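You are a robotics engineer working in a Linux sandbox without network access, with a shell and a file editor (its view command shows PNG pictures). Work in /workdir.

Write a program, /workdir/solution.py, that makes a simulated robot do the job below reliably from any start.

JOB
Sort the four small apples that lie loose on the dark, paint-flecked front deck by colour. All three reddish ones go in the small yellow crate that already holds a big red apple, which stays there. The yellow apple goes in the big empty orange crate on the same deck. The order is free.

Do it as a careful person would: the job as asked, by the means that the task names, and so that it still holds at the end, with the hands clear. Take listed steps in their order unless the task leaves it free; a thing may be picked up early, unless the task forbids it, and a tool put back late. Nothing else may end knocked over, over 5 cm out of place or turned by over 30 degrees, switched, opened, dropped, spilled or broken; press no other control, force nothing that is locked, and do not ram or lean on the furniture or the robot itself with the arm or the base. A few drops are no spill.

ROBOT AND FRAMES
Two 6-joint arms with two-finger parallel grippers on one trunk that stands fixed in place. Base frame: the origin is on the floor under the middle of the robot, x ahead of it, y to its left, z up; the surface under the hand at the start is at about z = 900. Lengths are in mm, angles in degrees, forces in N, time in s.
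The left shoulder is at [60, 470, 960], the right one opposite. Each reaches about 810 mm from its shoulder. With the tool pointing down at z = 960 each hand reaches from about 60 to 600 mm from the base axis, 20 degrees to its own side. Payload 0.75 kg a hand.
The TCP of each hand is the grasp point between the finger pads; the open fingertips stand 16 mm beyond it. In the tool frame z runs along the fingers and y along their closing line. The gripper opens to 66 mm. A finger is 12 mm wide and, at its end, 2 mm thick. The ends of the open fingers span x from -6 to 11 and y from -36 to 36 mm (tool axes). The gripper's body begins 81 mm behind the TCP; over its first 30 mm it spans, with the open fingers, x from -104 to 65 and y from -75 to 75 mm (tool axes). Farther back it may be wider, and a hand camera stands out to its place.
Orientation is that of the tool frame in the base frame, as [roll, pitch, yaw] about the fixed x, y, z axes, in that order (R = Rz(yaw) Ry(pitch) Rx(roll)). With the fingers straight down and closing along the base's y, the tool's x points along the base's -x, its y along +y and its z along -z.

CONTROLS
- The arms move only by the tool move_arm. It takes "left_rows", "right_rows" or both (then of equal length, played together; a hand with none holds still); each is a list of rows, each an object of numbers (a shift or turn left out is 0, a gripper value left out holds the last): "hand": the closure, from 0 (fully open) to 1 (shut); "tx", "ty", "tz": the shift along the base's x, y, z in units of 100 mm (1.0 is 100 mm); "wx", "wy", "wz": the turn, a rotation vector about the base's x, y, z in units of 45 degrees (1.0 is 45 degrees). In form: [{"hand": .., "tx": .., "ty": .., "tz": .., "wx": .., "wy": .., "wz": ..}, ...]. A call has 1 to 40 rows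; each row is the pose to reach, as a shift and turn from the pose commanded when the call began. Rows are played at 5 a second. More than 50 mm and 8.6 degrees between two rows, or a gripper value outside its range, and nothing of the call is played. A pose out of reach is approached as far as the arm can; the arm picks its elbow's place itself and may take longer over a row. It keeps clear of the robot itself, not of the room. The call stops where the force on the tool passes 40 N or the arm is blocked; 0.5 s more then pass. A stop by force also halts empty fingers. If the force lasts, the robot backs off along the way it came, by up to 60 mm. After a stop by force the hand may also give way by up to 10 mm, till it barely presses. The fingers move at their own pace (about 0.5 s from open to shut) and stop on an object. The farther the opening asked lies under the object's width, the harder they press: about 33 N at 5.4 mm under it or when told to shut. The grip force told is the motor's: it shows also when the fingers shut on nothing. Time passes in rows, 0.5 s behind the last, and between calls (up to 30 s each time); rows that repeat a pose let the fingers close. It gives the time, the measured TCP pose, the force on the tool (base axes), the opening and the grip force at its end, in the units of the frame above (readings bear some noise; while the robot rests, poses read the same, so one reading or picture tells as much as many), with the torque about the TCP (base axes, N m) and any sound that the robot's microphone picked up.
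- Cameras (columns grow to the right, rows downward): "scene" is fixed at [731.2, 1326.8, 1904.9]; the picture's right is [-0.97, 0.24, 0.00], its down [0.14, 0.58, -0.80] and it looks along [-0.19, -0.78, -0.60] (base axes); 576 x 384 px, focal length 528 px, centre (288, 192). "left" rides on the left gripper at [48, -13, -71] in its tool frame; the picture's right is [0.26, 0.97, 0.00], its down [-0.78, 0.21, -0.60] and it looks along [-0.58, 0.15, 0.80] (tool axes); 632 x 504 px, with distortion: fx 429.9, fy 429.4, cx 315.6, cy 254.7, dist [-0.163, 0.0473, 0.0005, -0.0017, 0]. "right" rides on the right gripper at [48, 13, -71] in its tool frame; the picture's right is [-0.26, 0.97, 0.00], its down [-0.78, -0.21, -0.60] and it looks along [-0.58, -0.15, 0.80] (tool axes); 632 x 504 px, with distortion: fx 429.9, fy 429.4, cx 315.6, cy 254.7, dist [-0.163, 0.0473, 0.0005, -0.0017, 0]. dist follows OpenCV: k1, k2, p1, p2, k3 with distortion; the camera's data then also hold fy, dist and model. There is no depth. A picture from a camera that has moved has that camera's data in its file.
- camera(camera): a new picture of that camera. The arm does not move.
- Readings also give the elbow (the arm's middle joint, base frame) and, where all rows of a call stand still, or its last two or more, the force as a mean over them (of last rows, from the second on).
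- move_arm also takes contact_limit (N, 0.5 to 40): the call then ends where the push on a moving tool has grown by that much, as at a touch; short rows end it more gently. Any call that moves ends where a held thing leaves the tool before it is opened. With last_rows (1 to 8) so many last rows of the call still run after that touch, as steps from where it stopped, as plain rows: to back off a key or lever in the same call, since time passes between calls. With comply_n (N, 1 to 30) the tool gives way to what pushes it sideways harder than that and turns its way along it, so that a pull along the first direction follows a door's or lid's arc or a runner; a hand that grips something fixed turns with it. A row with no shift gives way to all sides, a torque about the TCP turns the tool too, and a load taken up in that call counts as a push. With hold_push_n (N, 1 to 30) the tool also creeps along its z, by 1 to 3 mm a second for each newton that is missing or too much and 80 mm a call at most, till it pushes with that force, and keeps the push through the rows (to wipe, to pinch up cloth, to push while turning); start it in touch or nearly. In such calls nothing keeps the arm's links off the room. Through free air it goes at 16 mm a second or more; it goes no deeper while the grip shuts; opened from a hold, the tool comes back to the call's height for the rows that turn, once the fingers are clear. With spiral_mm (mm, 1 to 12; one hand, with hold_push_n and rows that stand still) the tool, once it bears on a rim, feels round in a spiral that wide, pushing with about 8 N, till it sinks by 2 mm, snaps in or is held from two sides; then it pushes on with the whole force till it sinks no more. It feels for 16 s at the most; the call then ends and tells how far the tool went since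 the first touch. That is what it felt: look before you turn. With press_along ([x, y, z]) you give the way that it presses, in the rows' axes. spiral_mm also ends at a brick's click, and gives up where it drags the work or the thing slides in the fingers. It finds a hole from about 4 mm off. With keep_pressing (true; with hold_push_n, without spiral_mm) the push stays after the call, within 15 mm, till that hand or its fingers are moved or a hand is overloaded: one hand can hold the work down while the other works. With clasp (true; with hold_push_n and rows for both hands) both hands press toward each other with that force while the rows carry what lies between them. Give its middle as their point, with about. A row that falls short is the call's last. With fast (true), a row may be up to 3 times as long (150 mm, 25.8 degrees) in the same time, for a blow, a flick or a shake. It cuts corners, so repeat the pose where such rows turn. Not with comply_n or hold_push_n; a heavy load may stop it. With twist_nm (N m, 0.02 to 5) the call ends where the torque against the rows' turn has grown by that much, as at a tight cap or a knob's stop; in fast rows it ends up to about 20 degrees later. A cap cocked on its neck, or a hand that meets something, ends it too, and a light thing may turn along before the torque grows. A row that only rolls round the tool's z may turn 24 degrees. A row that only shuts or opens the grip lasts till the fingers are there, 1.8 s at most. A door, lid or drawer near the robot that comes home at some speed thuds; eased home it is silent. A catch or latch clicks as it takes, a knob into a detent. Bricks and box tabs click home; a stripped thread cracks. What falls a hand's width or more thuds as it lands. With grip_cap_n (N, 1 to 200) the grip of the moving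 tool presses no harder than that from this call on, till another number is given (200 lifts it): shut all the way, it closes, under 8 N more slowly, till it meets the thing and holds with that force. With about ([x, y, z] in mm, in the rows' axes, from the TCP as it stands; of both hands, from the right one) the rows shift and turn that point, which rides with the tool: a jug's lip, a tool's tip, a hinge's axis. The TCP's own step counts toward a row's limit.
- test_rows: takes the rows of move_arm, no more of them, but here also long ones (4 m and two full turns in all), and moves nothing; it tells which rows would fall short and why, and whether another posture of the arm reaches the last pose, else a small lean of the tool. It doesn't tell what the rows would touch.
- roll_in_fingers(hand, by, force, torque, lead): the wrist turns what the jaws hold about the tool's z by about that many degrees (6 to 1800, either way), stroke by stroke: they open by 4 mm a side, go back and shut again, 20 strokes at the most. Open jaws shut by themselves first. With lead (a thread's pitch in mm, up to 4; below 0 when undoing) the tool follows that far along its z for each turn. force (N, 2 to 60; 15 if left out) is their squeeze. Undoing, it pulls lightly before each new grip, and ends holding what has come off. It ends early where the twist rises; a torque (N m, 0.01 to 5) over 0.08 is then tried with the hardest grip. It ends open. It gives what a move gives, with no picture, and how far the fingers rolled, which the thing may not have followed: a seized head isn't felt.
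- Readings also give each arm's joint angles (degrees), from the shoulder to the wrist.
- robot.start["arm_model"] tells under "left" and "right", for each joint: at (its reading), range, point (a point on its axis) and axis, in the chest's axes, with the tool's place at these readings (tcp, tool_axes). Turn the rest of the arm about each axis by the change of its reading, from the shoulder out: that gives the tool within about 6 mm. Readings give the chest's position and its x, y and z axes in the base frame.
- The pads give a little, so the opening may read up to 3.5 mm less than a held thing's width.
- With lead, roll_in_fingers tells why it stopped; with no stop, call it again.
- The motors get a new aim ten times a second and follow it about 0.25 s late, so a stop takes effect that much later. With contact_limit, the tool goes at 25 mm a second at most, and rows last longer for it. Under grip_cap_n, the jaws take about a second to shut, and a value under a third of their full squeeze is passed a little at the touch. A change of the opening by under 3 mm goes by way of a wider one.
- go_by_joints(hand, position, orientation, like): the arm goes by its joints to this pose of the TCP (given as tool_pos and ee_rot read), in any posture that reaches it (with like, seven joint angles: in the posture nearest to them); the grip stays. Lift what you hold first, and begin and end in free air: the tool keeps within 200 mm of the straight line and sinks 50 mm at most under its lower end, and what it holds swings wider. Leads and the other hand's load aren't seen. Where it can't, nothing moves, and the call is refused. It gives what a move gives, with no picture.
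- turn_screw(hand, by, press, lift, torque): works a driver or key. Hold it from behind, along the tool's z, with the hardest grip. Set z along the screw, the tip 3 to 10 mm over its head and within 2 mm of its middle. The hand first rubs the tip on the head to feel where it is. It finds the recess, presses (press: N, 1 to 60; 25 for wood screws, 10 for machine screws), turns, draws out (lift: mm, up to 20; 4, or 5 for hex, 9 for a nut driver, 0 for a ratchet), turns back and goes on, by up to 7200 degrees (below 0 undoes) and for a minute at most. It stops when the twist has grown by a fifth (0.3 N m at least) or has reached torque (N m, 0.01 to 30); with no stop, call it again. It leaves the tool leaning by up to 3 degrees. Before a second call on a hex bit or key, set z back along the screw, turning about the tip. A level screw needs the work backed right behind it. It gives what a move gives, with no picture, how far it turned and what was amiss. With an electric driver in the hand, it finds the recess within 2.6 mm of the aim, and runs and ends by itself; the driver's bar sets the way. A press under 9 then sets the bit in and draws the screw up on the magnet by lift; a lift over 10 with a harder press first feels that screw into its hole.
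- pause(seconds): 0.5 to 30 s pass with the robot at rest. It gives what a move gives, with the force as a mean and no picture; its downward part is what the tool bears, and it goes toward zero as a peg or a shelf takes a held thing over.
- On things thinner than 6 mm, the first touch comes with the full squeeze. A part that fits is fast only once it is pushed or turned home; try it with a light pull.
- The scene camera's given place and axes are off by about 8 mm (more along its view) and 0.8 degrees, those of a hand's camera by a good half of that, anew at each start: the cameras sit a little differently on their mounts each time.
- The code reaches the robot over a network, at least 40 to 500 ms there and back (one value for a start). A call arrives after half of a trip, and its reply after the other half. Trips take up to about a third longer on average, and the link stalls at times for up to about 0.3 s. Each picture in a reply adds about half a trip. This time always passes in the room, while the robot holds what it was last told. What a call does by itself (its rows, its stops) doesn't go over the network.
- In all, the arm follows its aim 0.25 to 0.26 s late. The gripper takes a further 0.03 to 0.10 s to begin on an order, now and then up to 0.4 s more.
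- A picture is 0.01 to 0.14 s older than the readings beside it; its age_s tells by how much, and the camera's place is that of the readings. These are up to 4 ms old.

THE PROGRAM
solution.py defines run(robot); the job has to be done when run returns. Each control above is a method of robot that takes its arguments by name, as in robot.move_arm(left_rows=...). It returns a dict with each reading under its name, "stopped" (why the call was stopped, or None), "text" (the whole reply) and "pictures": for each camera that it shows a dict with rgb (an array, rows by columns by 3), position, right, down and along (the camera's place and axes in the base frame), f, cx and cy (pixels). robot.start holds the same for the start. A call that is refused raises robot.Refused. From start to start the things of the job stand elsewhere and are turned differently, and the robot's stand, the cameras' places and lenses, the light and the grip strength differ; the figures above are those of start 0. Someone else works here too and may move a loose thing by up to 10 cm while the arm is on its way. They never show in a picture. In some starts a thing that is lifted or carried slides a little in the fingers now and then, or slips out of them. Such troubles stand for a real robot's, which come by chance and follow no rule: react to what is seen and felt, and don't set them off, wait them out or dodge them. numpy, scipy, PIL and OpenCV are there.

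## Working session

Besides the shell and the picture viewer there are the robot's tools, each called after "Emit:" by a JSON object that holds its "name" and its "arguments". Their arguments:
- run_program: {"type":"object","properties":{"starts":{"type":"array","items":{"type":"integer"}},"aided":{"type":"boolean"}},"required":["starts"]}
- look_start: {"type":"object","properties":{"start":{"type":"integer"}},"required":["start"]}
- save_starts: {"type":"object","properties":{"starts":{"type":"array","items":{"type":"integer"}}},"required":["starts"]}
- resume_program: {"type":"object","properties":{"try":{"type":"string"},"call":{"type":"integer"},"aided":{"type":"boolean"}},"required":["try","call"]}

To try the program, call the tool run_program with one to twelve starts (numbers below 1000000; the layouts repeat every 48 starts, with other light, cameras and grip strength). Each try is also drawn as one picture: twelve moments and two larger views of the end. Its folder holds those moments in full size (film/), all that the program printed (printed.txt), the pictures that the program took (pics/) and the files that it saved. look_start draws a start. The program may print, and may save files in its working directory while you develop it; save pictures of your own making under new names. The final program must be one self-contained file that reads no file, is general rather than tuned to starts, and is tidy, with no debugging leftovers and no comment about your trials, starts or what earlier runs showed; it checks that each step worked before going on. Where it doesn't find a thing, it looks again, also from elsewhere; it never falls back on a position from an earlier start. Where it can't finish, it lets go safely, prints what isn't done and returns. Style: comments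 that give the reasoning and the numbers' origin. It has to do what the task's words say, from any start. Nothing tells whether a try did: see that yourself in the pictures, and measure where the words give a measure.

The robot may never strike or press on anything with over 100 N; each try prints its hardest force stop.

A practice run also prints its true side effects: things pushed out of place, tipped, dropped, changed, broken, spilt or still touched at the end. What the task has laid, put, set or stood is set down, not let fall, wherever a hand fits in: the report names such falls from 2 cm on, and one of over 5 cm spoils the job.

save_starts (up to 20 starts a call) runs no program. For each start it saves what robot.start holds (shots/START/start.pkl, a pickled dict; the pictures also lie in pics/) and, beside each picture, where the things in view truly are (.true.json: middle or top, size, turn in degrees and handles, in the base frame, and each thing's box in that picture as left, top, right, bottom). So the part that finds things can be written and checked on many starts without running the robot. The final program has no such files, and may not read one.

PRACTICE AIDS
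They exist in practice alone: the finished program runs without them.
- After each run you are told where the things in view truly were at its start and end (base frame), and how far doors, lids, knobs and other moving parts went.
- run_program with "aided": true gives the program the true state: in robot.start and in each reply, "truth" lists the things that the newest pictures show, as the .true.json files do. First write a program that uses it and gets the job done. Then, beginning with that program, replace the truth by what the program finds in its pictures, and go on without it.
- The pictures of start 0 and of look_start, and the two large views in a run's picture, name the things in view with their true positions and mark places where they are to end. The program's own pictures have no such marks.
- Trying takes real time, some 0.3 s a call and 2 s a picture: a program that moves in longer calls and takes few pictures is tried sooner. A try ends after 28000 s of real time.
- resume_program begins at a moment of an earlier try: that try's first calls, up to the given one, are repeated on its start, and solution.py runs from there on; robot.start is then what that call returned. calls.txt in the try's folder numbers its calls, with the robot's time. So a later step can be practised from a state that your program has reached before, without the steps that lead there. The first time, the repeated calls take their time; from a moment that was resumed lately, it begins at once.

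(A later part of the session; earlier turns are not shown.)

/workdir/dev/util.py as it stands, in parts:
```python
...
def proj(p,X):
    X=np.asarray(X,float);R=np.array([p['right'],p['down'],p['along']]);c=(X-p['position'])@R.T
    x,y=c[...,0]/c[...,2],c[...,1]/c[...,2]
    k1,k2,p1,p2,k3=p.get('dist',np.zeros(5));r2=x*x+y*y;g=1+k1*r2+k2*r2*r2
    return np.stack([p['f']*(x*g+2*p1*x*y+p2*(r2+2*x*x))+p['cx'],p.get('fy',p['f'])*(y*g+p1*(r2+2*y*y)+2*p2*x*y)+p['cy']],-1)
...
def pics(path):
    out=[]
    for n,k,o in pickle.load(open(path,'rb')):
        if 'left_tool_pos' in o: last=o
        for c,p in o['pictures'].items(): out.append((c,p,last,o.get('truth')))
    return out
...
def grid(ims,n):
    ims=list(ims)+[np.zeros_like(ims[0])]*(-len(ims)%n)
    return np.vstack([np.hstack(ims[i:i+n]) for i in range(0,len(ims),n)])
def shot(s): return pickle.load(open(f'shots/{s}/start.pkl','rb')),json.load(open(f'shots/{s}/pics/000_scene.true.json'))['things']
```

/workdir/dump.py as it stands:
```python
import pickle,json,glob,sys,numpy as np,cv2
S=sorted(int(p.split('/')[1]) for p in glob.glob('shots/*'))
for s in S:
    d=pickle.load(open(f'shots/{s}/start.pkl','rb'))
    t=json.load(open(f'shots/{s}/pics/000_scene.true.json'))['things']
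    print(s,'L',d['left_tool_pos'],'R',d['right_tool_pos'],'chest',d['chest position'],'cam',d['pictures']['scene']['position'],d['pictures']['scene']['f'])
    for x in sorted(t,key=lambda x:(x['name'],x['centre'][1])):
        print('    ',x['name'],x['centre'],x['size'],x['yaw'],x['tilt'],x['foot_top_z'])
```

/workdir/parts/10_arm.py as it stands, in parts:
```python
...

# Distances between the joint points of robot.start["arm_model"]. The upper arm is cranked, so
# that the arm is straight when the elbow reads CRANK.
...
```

View /workdir/m_scene0.png

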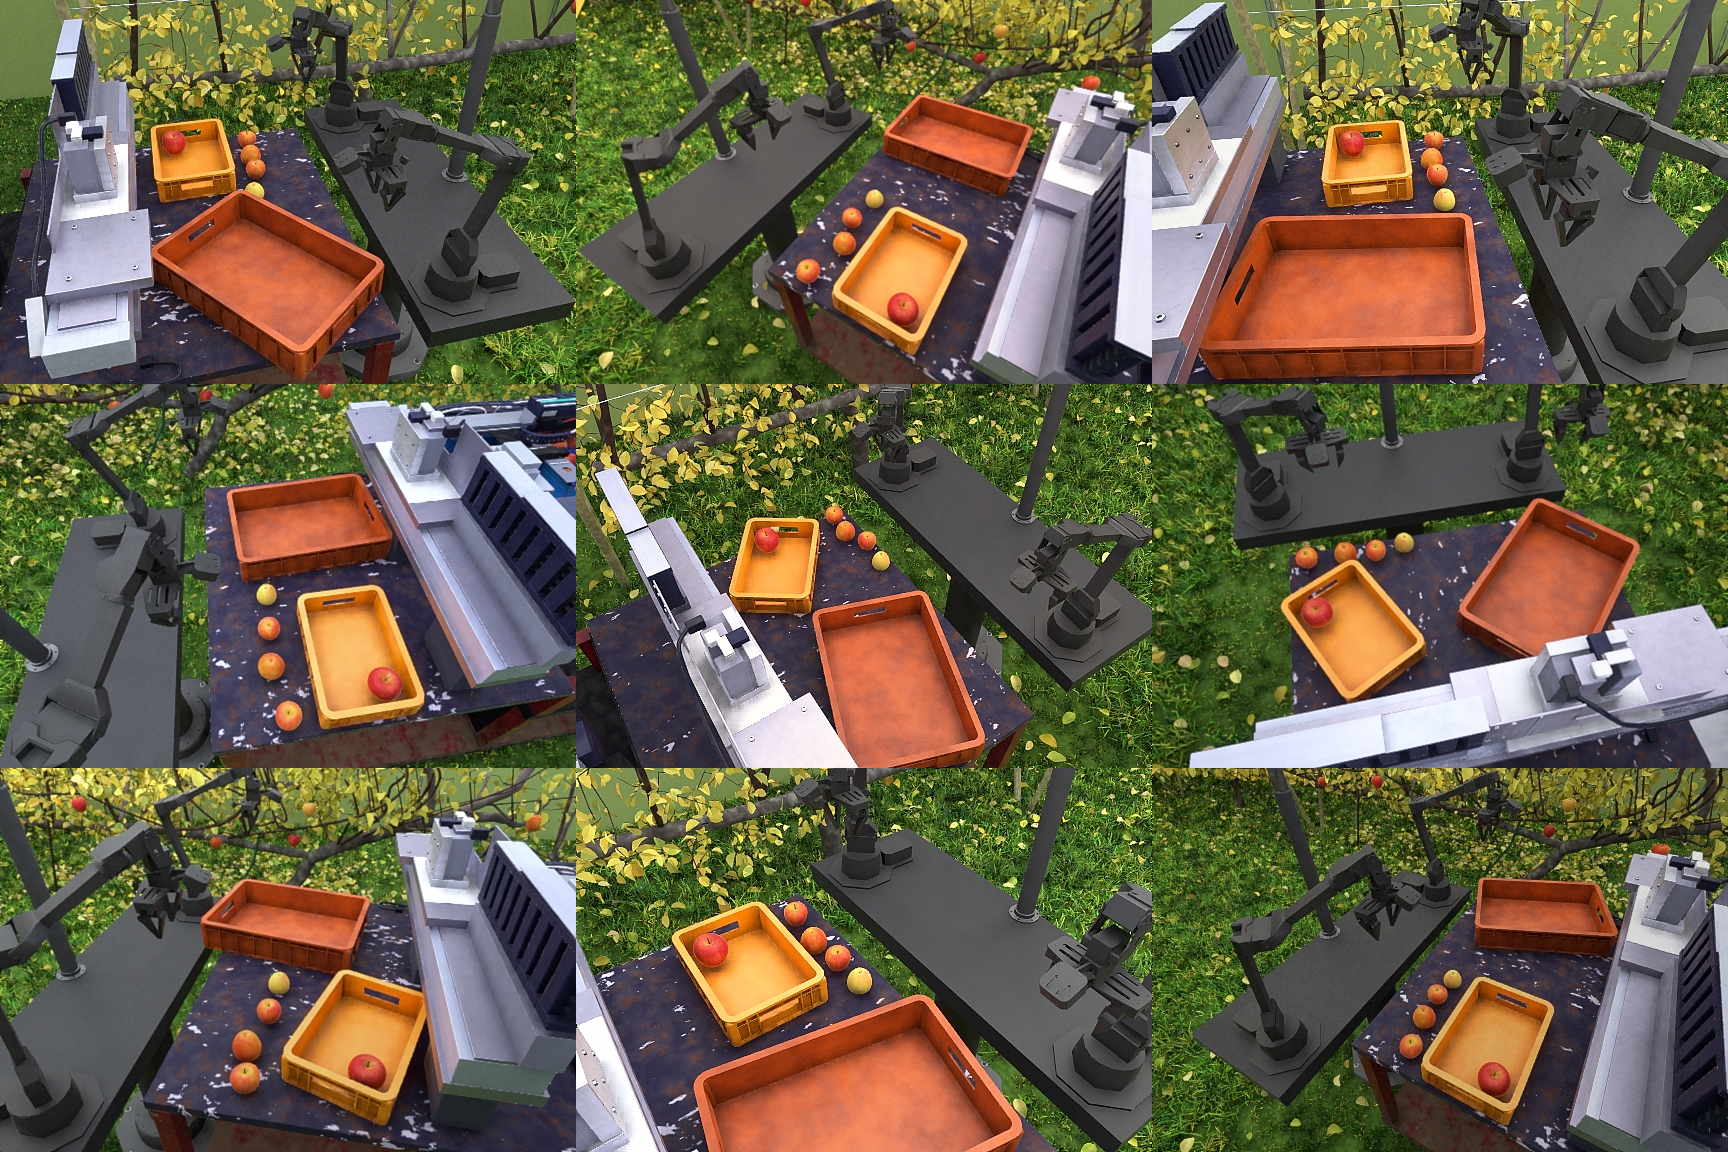

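View /workdir/m_scene1.png

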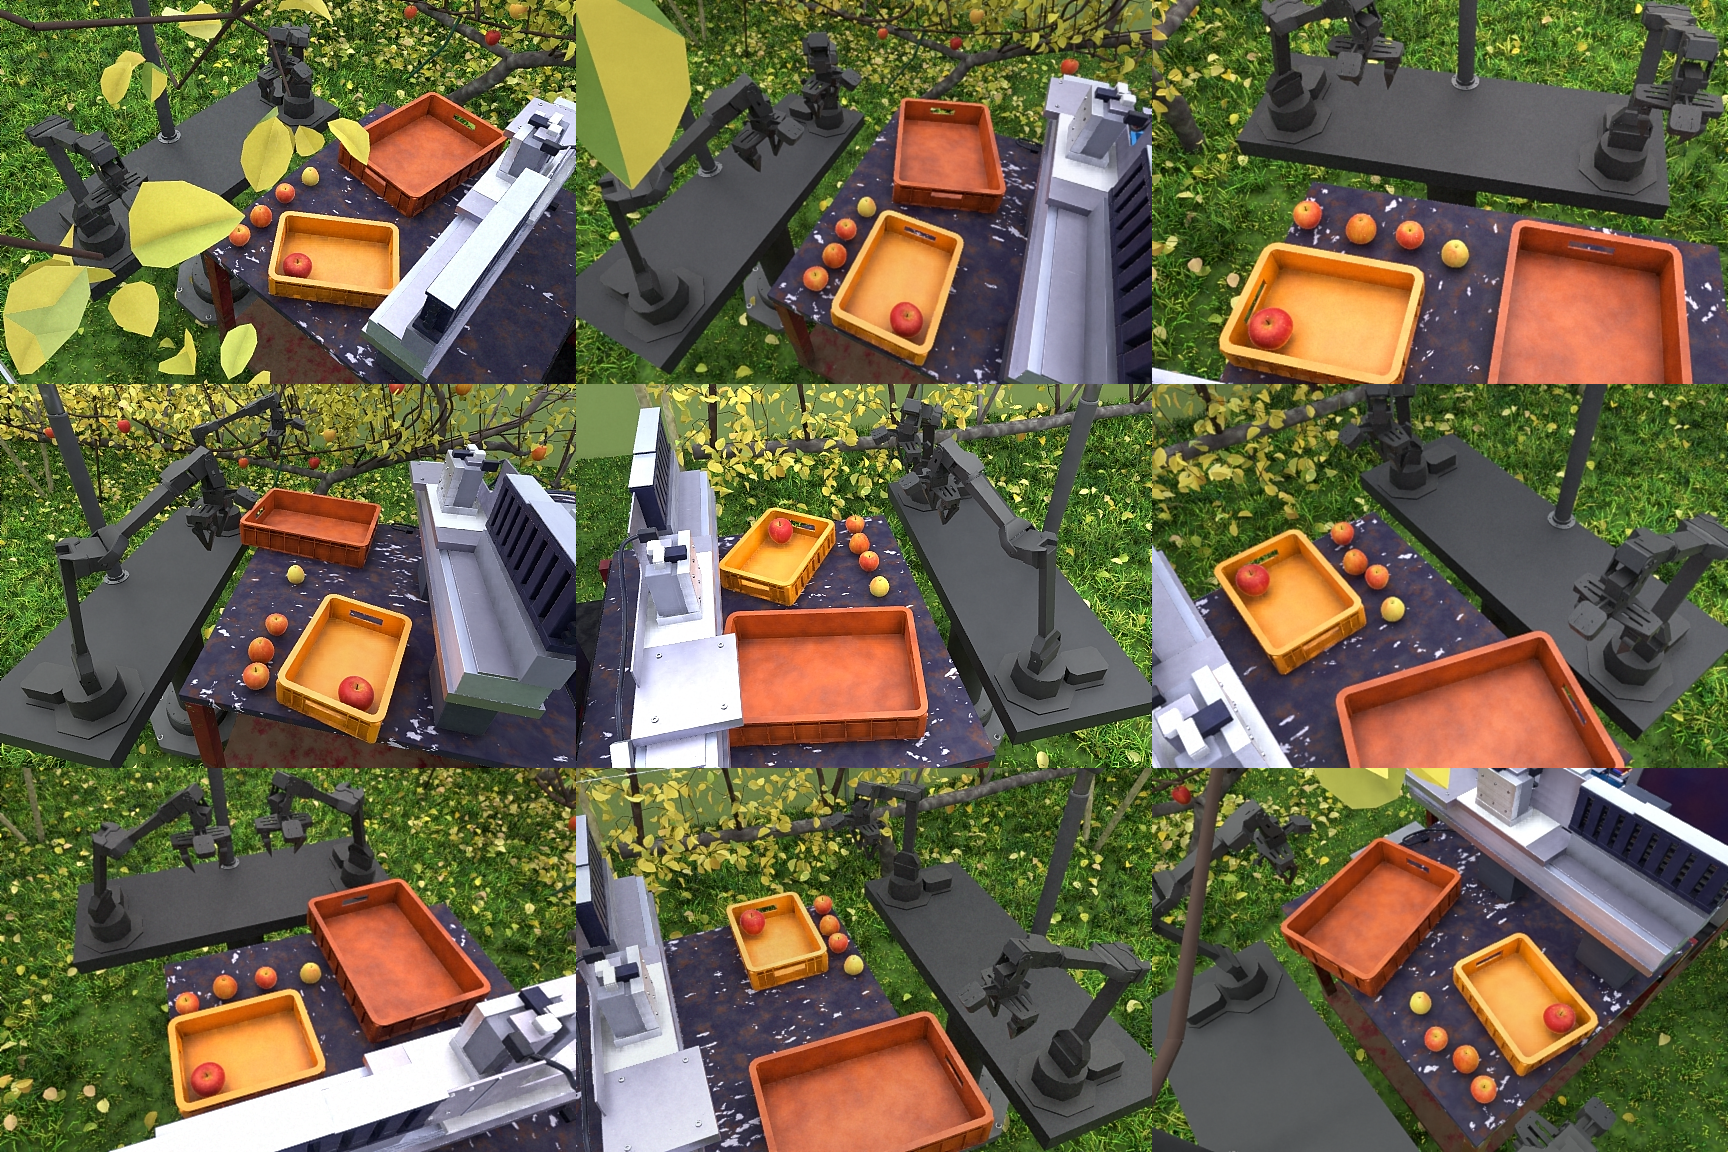

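```bash
cd /workdir && cat dev/e2.py dev/e3.py dev/e5.py dev/shape.py; python dump.py | head -30
```

```text
def run(robot):
    x=Y(robot); T=robot.start['truth']
    A=sorted([np.array(t['centre']) for t in T if t['name']=='undersized apple'],key=lambda c:c[1])
    YC=[np.array(t['centre']) for t in T if 'yellow' in t['name']][0]; OC=[np.array(t['centre']) for t in T if t['name']=='crate'][0]
    def view(h,c,back,tilt,spin):
        while ik(h,c,natural(h,c,tilt,spin))[1]>585 and tilt<40: tilt+=2
        R=natural(h,c,tilt,spin); p=c-back*R[:,2]; p[2]=max(p[2],1040)
        while ik(h,p,R)[1]>585: p[:2]-=5*(p-SH[h])[:2]/np.linalg.norm((p-SH[h])[:2])
        x.to(h,p,R); x.cam(h)
    try:
        h='right'
        x.to('left',[300,470,1185],ori(0))
        view(h,A[1],250,0,0); view(h,A[1],250,10,-70); view(h,A[1],200,0,60)
        view(h,A[0],110,0,0); view(h,A[1],110,0,-40); view(h,A[1],110,20,0); view(h,A[1],110,0,90); view(h,A[2],110,10,0)
        view(h,YC,200,10,0); view(h,YC,300,0,-30)
        x.to(h,[300,-470,1185],ori(0))
        h='left'
        view(h,OC,300,0,0); view(h,OC,200,20,-30); view(h,A[3],250,0,0); view(h,A[3],250,0,50); view(h,A[3],110,10,0); view(h,A[3],110,30,30)
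        x.to(h,[300,470,1185],ori(0)); x.cam('scene')
    finally: x.save()
def like(h,q): return [float(v) for v in np.insert(q*([1]*6 if h=='right' else [-1,1,1,-1,1,-1]),2,0)]
def anchor(x,h,p,R):
    p=np.array(p,float)
    o=x.call('go_by_joints',hand=h,position=p.tolist(),orientation=Rot.from_matrix(R).as_euler('xyz',degrees=True).tolist(),like=like(h,ik(h,p,R)[0]))
    x.cmd[h]=(p,R);o['cmd']=dict(x.cmd);o['arm']=h
    print('anchor',x.pose(h)[0]-p,o['time_s'],[k for k in o if 'left_' not in k and 'right_' not in k])
def run(robot):
    x=Y(robot); T=robot.start['truth']; rng=np.random.default_rng(1)
    A=sorted([t for t in T if t['name']=='undersized apple'],key=lambda c:c['centre'][1])
    try:
        for h in('left','right'):
            p=SH[h]+[300,0,170];anchor(x,h,p,natural(h,p,0))
            for i in range(10):
                az=np.radians(rng.uniform(10,50))*(1 if h=='right' else -1);r=rng.uniform(330,680);p=SH[h]+[r*np.cos(az),r*np.sin(az),130]
                t=rng.uniform(0,15);sp=rng.uniform(-60,60)
                while ik(h,p,natural(h,p,t,sp))[1]>585:t+=2
                x.to(h,p,natural(h,p,t,sp),step=40,hold=0)
                for j in range(2):
                    q=ik(h,*x.cmd[h])[0]+rng.choice([-1,1],6)*[1,3.5,3,2,2,2];p,R=fk(h,q)
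                    if p[2]>1065 and q[2]>30: x.to(h,p,R,step=15,hold=j)
            if h=='left': x.to(h,[300,470,1185],ori(0))
        for a in A[:3]:
            c=np.array(a['centre']);az=np.degrees(np.arctan2(*(c-SH[h])[1::-1]));sp=0;t=0
            if a['size'][0]>65: sp=(a['yaw']+60+90-az+90)%180-90
            while ik(h,c+[0,0,40],natural(h,c,t,sp))[1]>585:t+=2
            R=natural(h,c,t,sp);print('APPLE',a,sp,t);c=c-3*R[:,0]
            x.to(h,c-100*R[:,2]-20*(c-SH[h])/np.linalg.norm(c-SH[h]),R)
            for back in(55,55,30,0):
                g=c-back*R[:,2];x.rel(h,g-x.pose(h)[0],step=10)
                if back!=55:x.cam(h)
            o=x.rel(h,[0,0,0],hand=1,hold=0);print('GRIP',o[h+'_opening'],o[h+'_finger_force']);x.cam(h);g=x.pose(h)[0]
            o=x.rel(h,-40*R[:,2],step=15);print('GRIP',o[h+'_opening'],o[h+'_finger_force'],[t for t in x.cam(h)['truth'] if t['size']==a['size']],x.pose(h)[0])
            x.rel(h,g-x.pose(h)[0],step=10);x.rel(h,g-x.pose(h)[0],step=10)
            for i in range(2): x.rel(h,[0,0,-3])
            o=x.rel(h,[0,0,0],hand=0,hold=0);print('OPEN',o[h+'_opening'],o[h+'_finger_force'])
            x.rel(h,-60*R[:,2],step=10);print('AFTER',[t for t in x.cam(h)['truth'] if t['size']==a['size']])
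            x.to(h,c-100*R[:,2]-20*(c-SH[h])/np.linalg.norm(c-SH[h]),R)
    finally: x.save()
def run(robot):
    r=Logged(robot);a=Arm(r,'right')
    def ap(s=66): return [t for t in r.camera(camera='right')['truth'] if t['size'][0]==s][0]
    try:
        t=ap()
        for sp in range(-90,91,15):
            c=np.array(t['centre']);R=a.attitude(c,0.,sp);g=c+R@[-3,0,-19]
            a.move((g+80*Z,R));ap();a.move((g+35*Z,R),step=15);ap();a.move((g,R),step=7)
            a.grip(1);op=a.opening;t1=ap();e=(t1['centre']-a.p)@a.R;a.grip(0)
            a.move((g+60*Z,R),step=15);t=ap()
            print(sp,'ang %.0f'%((np.degrees(np.arctan2(R[1,1],R[0,1]))-t1['yaw'])%360),'op',op,e,t1['tilt'],t['centre']-c)
        t=ap(60)
        for dx,dz in[(0,27),(0,23),(0,19),(0,15),(0,11),(0,7),(0,3),(0,-1),(0,-5),(0,-9),(4,10),(-4,10),(8,10),(-8,10),(6,0),(-6,0)]:
            c=np.array(t['centre']);R=a.attitude(c,0.,0);g=c+R@[-3+dx,0,-dz]
            a.move((c+65*Z,R));a.move((c+45*Z,R),step=15);a.move((g,R),step=7)
            a.grip(1);op=a.opening;t1=ap(60);e=(t1['centre']-a.p)@a.R;f=a.squeeze;a.grip(0)
            a.move((g+60*Z,R),step=15);t=ap(60)
            print(dx,dz,'op',op,f,e,t1['tilt'],t['centre']-c)
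    finally: r.save()
import sys;sys.path.insert(0,'/workdir/dev')
from bundle import *
for run in sys.argv[1:]:
    V,things=pickle.load(open(f'runs/{run}/bundle.pkl','rb'))
    for t in sorted([t for t in things if t['name']=='undersized apple'],key=lambda t:t['centre'][1]):
        c=np.array(t['centre'])+[-4,0,0];r=np.mean(t['size'])/2-.5;N=[];Hh=[]
        for h,p,o,dt,w,fm in V:
            d=c-p['position'];D=np.linalg.norm(d);d/=D
            if d@p['along']<.7: continue
            im=cv2.GaussianBlur(p['rgb'].astype('f4'),(0,0),.8);W=im[...,0]-im[...,2]
            u=np.cross(d,[0,1,0]);u/=np.linalg.norm(u);v=np.cross(d,u);a=np.arange(72)[:,None]*np.pi/36;e=u*np.cos(a)+v*np.sin(a);al=np.arcsin(r/D)*np.linspace(.75,1.25,101)
            ray=d*np.cos(al)[None,:,None]+e[:,None]*np.sin(al)[None,:,None];P=proj(p,p['position']+ray);co=[P[...,1],P[...,0]]
            pr=map_coordinates(W,co,order=1);g=-gaussian_filter1d(pr,3,axis=1,order=1);j=g.argmax(1)
            ok=(map_coordinates(fm,co,order=0,cval=1).max(1)==0)&(pr[:,-15:].max(1)<50)&(pr[:,:15].min(1)>80)
            n=(e*np.cos(al[j])[:,None]-d*np.sin(al[j])[:,None])[ok];N+=list(n);Hh+=list(n@(p['position']-t['centre']))
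        N=np.array(N);Hh=np.array(Hh);Ry=Rot.from_euler('z',t['yaw'],degrees=True).as_matrix()
        def B(N):
            x,y,z=(N@Ry).T;return np.c_[N,x*x,y*y,z*z,x*y,x*z,y*z]
        r=least_squares(lambda k:np.r_[B(N)@k-Hh,(k[2])*3,(k[5]-t['size'][2]/2)*3],np.r_[0,0,0,30,30,30,0,0,0],loss='soft_l1',f_scale=.5)
        a=np.radians(np.arange(0,180,22.5));n=np.c_[np.cos(a),np.sin(a),0*a]@Ry.T
        print(run[-2:],t['size'],len(N),'off',r.x[:3].round(1),'w',((B(n)+B(-n))@r.x).round(1),r.x[7:].round(1),'res %.2f'%np.median(abs(r.fun)))
0 L [300.9, 470.5, 1185.1] R [301.6, -186.4, 1187.0] chest [0.2, 0.2, 960.0] cam [ 731.2 1326.8 1904.9] 527.5
     apple [735.0, -271.0, 945.0] [80.0, 81.0, 75.0] 90.0 0 [907.0, 982.0]
     crate [557.0, 407.0, 950.0] [490.0, 345.0, 100.0] -53.0 0 [900.0, 1000.0]
     undersized apple [484.0, -260.0, 929.0] [61.0, 63.0, 59.0] -157.0 0 [900.0, 959.0]
     undersized apple [490.0, -160.0, 931.0] [66.0, 67.0, 65.0] 176.0 4 [896.0, 967.0]
     undersized apple [488.0, -71.0, 929.0] [60.0, 60.0, 59.0] 29.0 0 [900.0, 959.0]
     undersized apple [516.0, 41.0, 927.0] [58.0, 59.0, 56.0] -10.0 4 [897.0, 958.0]
     yellow picking crate [685.0, -170.0, 942.0] [345.0, 245.0, 85.0] 90.0 0 [900.0, 985.0]
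1 L [300.9, 470.2, 1183.1] R [255.0, -139.1, 1187.0] chest [0.0, -0.0, 960.0] cam [ 880.9 -613.2 1737.6] 325.0
     apple [779.0, -271.0, 945.0] [80.0, 81.0, 75.0] 90.0 0 [907.0, 982.0]
     crate [646.0, 463.0, 950.0] [490.0, 345.0, 100.0] -179.0 0 [900.0, 1000.0]
     undersized apple [502.0, -302.0, 929.0] [61.0, 63.0, 59.0] -71.0 0 [900.0, 959.0]
     undersized apple [532.0, -169.0, 931.0] [66.0, 67.0, 65.0] 6.0 4 [896.0, 967.0]
     undersized apple [502.0, -78.0, 929.0] [60.0, 60.0, 59.0] 161.0 0 [900.0, 959.0]
     undersized apple [517.0, 39.0, 927.0] [58.0, 59.0, 56.0] -83.0 4 [897.0, 958.0]
     yellow picking crate [729.0, -170.0, 942.0] [345.0, 245.0, 85.0] 90.0 0 [900.0, 985.0]
2 L [300.7, 470.1, 1183.6] R [299.9, -188.9, 1187.8] chest [0.1, 0.1, 960.1] cam [ 543.2  926.8 1606. ] 413.7
     apple [660.0, -271.0, 945.0] [80.0, 81.0, 75.0] 90.0 0 [907.0, 982.0]
     crate [635.0, 339.0, 950.0] [490.0, 345.0, 100.0] 173.0 0 [900.0, 1000.0]
     undersized apple [394.0, -277.0, 929.0] [61.0, 63.0, 59.0] -156.0 0 [900.0, 959.0]
     undersized apple [417.0, -163.0, 931.0] [66.0, 67.0, 65.0] 174.0 4 [896.0, 967.0]
     undersized apple [412.0, -70.0, 929.0] [60.0, 60.0, 59.0] 116.0 0 [900.0, 959.0]
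     undersized apple [408.0, 43.0, 927.0] [58.0, 59.0, 56.0] 99.0 4 [897.0, 958.0]
     yellow picking crate [610.0, -170.0, 942.0] [345.0, 245.0, 85.0] 90.0 0 [900.0, 985.0]
3 L [300.4, 470.5, 1183.3] R [256.6, -135.1, 1187.0] chest [0.1, -0.0, 960.0] cam [ 421.7 -567.9 1813.3] 359.6
     apple [711.0, -271.0, 945.0] [80.0, 81.0, 75.0] 90.0 0 [907.0, 982.0]
     crate [624.0, 315.0, 950.0] [490.0, 345.0, 100.0] 3.0 0 [900.0, 1000.0]
     undersized apple [468.0, -305.0, 929.0] [61.0, 63.0, 59.0] 118.0 0 [900.0, 959.0]
     undersized apple [443.0, -171.0, 931.0] [66.0, 67.0, 65.0] -17.0 4 [896.0, 967.0]
     undersized apple [451.0, -64.0, 929.0] [60.0, 60.0, 59.0] 80.0 0 [900.0, 959.0]
```

```bash
cd /workdir && cat > /tmp/v.py <<'E'
import sys;sys.path.insert(0,'dev')
from util import *
P=pics('runs/003_start5/log.pkl');Q=pics('runs/004_start0/log.pkl')
print(len(P),len(Q))
ims=[P[i][1]['rgb'][...,::-1] for i in (3,4,7,11,13,15)]+[Q[i][1]['rgb'][...,::-1] for i in (9,10,11,12,13,14)]
cv2.imwrite('g.png',cv2.resize(grid(ims,4),None,fx=.7,fy=.7,interpolation=cv2.INTER_AREA))
E
python /tmp/v.py
```

```text
20 18
```

View /workdir/g.png

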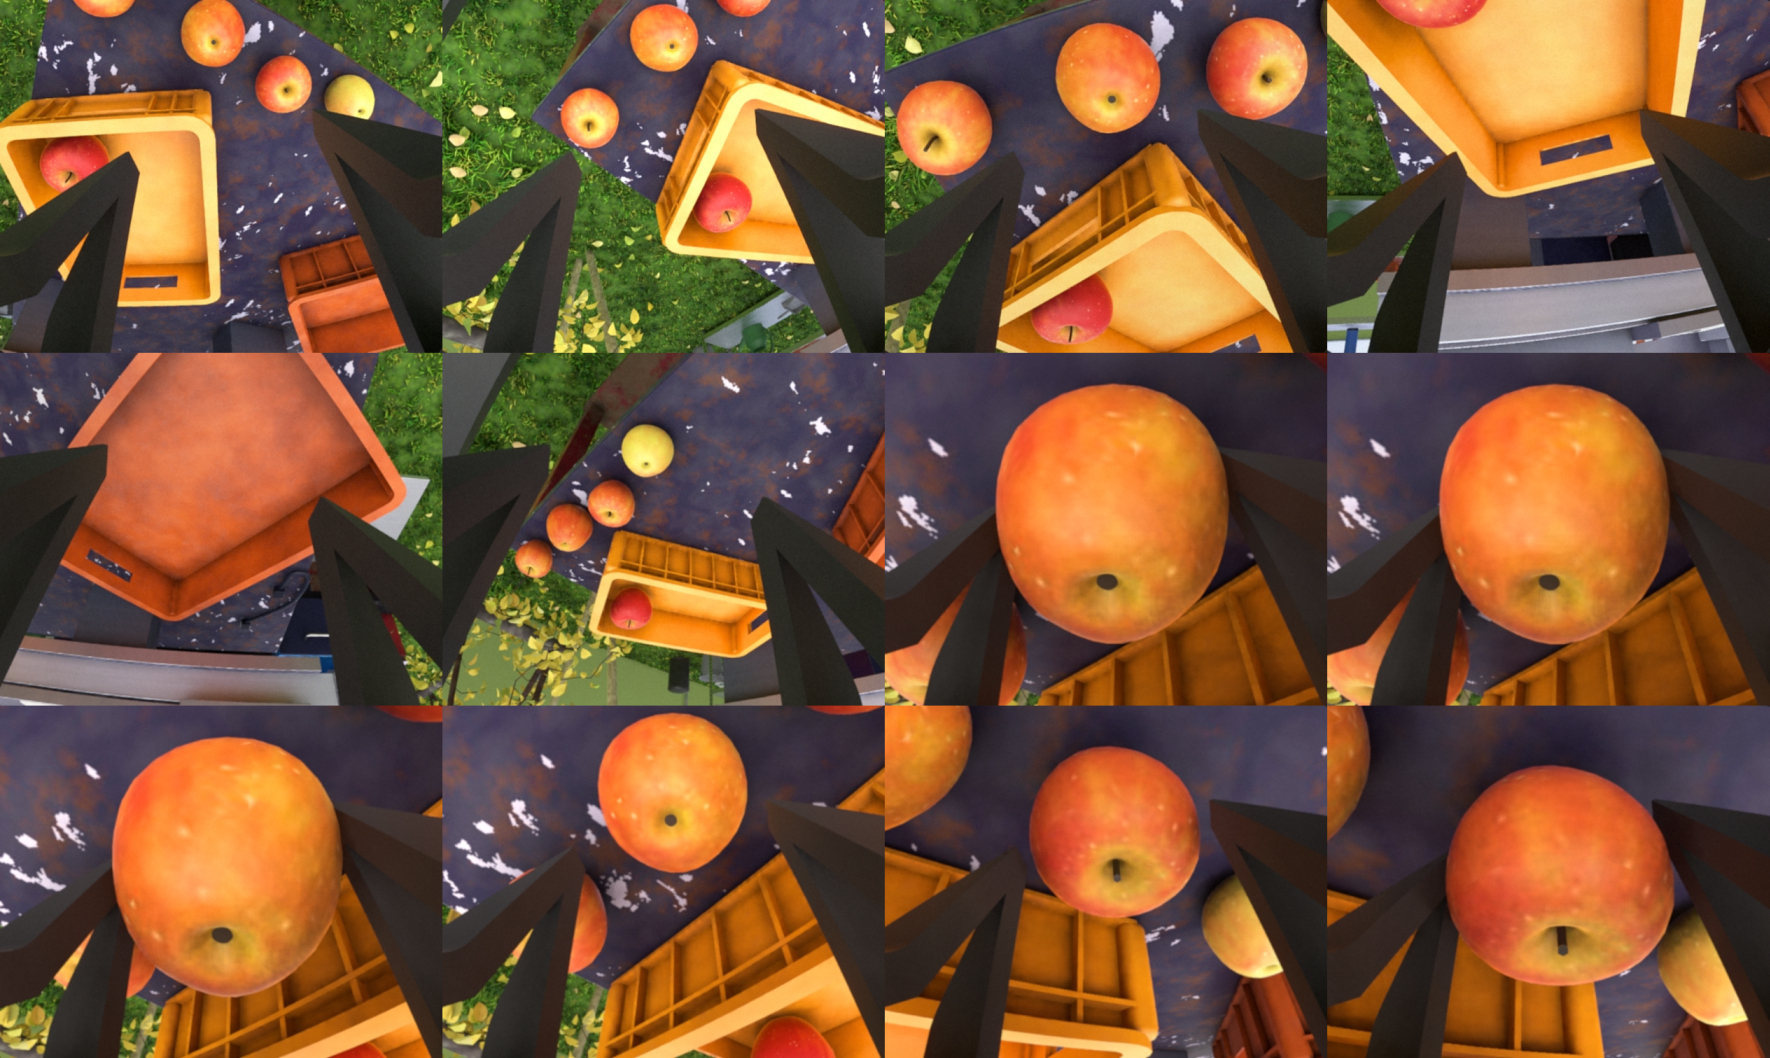

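```bash
cd /workdir && cat > /tmp/v.py <<'E'
import sys;sys.path.insert(0,'dev')
from util import *
ims=[]
gx,gy=np.meshgrid(np.arange(1100,150,-2.5),np.arange(800,-600,-2.5),indexing='ij')
for s in (1,3,6,8,10,12,2,0,13):
    d,t=shot(s);p=d['pictures']['scene'];uv=proj(p,np.stack([gx,gy,gx*0+900],-1)).astype('f4')
    im=cv2.remap(np.ascontiguousarray(p['rgb'][...,::-1]),uv[...,0],uv[...,1],cv2.INTER_LINEAR)
    for x in range(300,1100,100):
        r=int((1100-x)/2.5);im[r,::4]=255;cv2.putText(im,str(x),(0,r),0,.4,(255,255,255))
    cv2.putText(im,f'{s} {np.round(p["position"])}',(100,370),0,.5,(255,255,255));ims.append(im)
cv2.imwrite('g.png',grid(ims,3))
d,t=shot(0);print([(j['range']) for j in d['arm_model']['right']['joints']] if 'joints' in d['arm_model']['right'] else d['arm_model']['right'])
E
python /tmp/v.py
```

```text
{'at': [49.61, 9.88, 0.0, 52.0, -0.03, 118.73, 49.54], 'range': [[-175.0, 175.0], [-104.0, 70.0], [0.0, 0.0], [2.0, 178.0], [-175.0, 175.0], [-105.0, 126.0], [-175.0, 175.0]], 'point': [[60.0, -470.0, -48.0], [60.0, -470.0, 0.0], [60.0, -470.0, 0.0], [131.4, -386.1, 285.3], [245.7, -251.7, 379.6], [302.8, -184.6, 426.7], [302.1, -185.5, 322.0]], 'axis': [[0.0, 0.0, 1.0], [-0.7617, 0.648, 0.0], [0.0, 0.0, 0.0], [-0.7617, 0.648, 0.0], [0.5715, 0.6718, 0.4712], [-0.7615, 0.6482, -0.0005], [-0.0066, -0.0085, -0.9999]], 'slides': [False, False, False, False, False, False, False], 'tcp': [301.6, -186.3, 227.0], 'tool_axes': [[-1.0, -0.0002, 0.0058], [-0.0002, 1.0, -0.0085], [-0.0058, -0.0085, -0.9999]]}
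```

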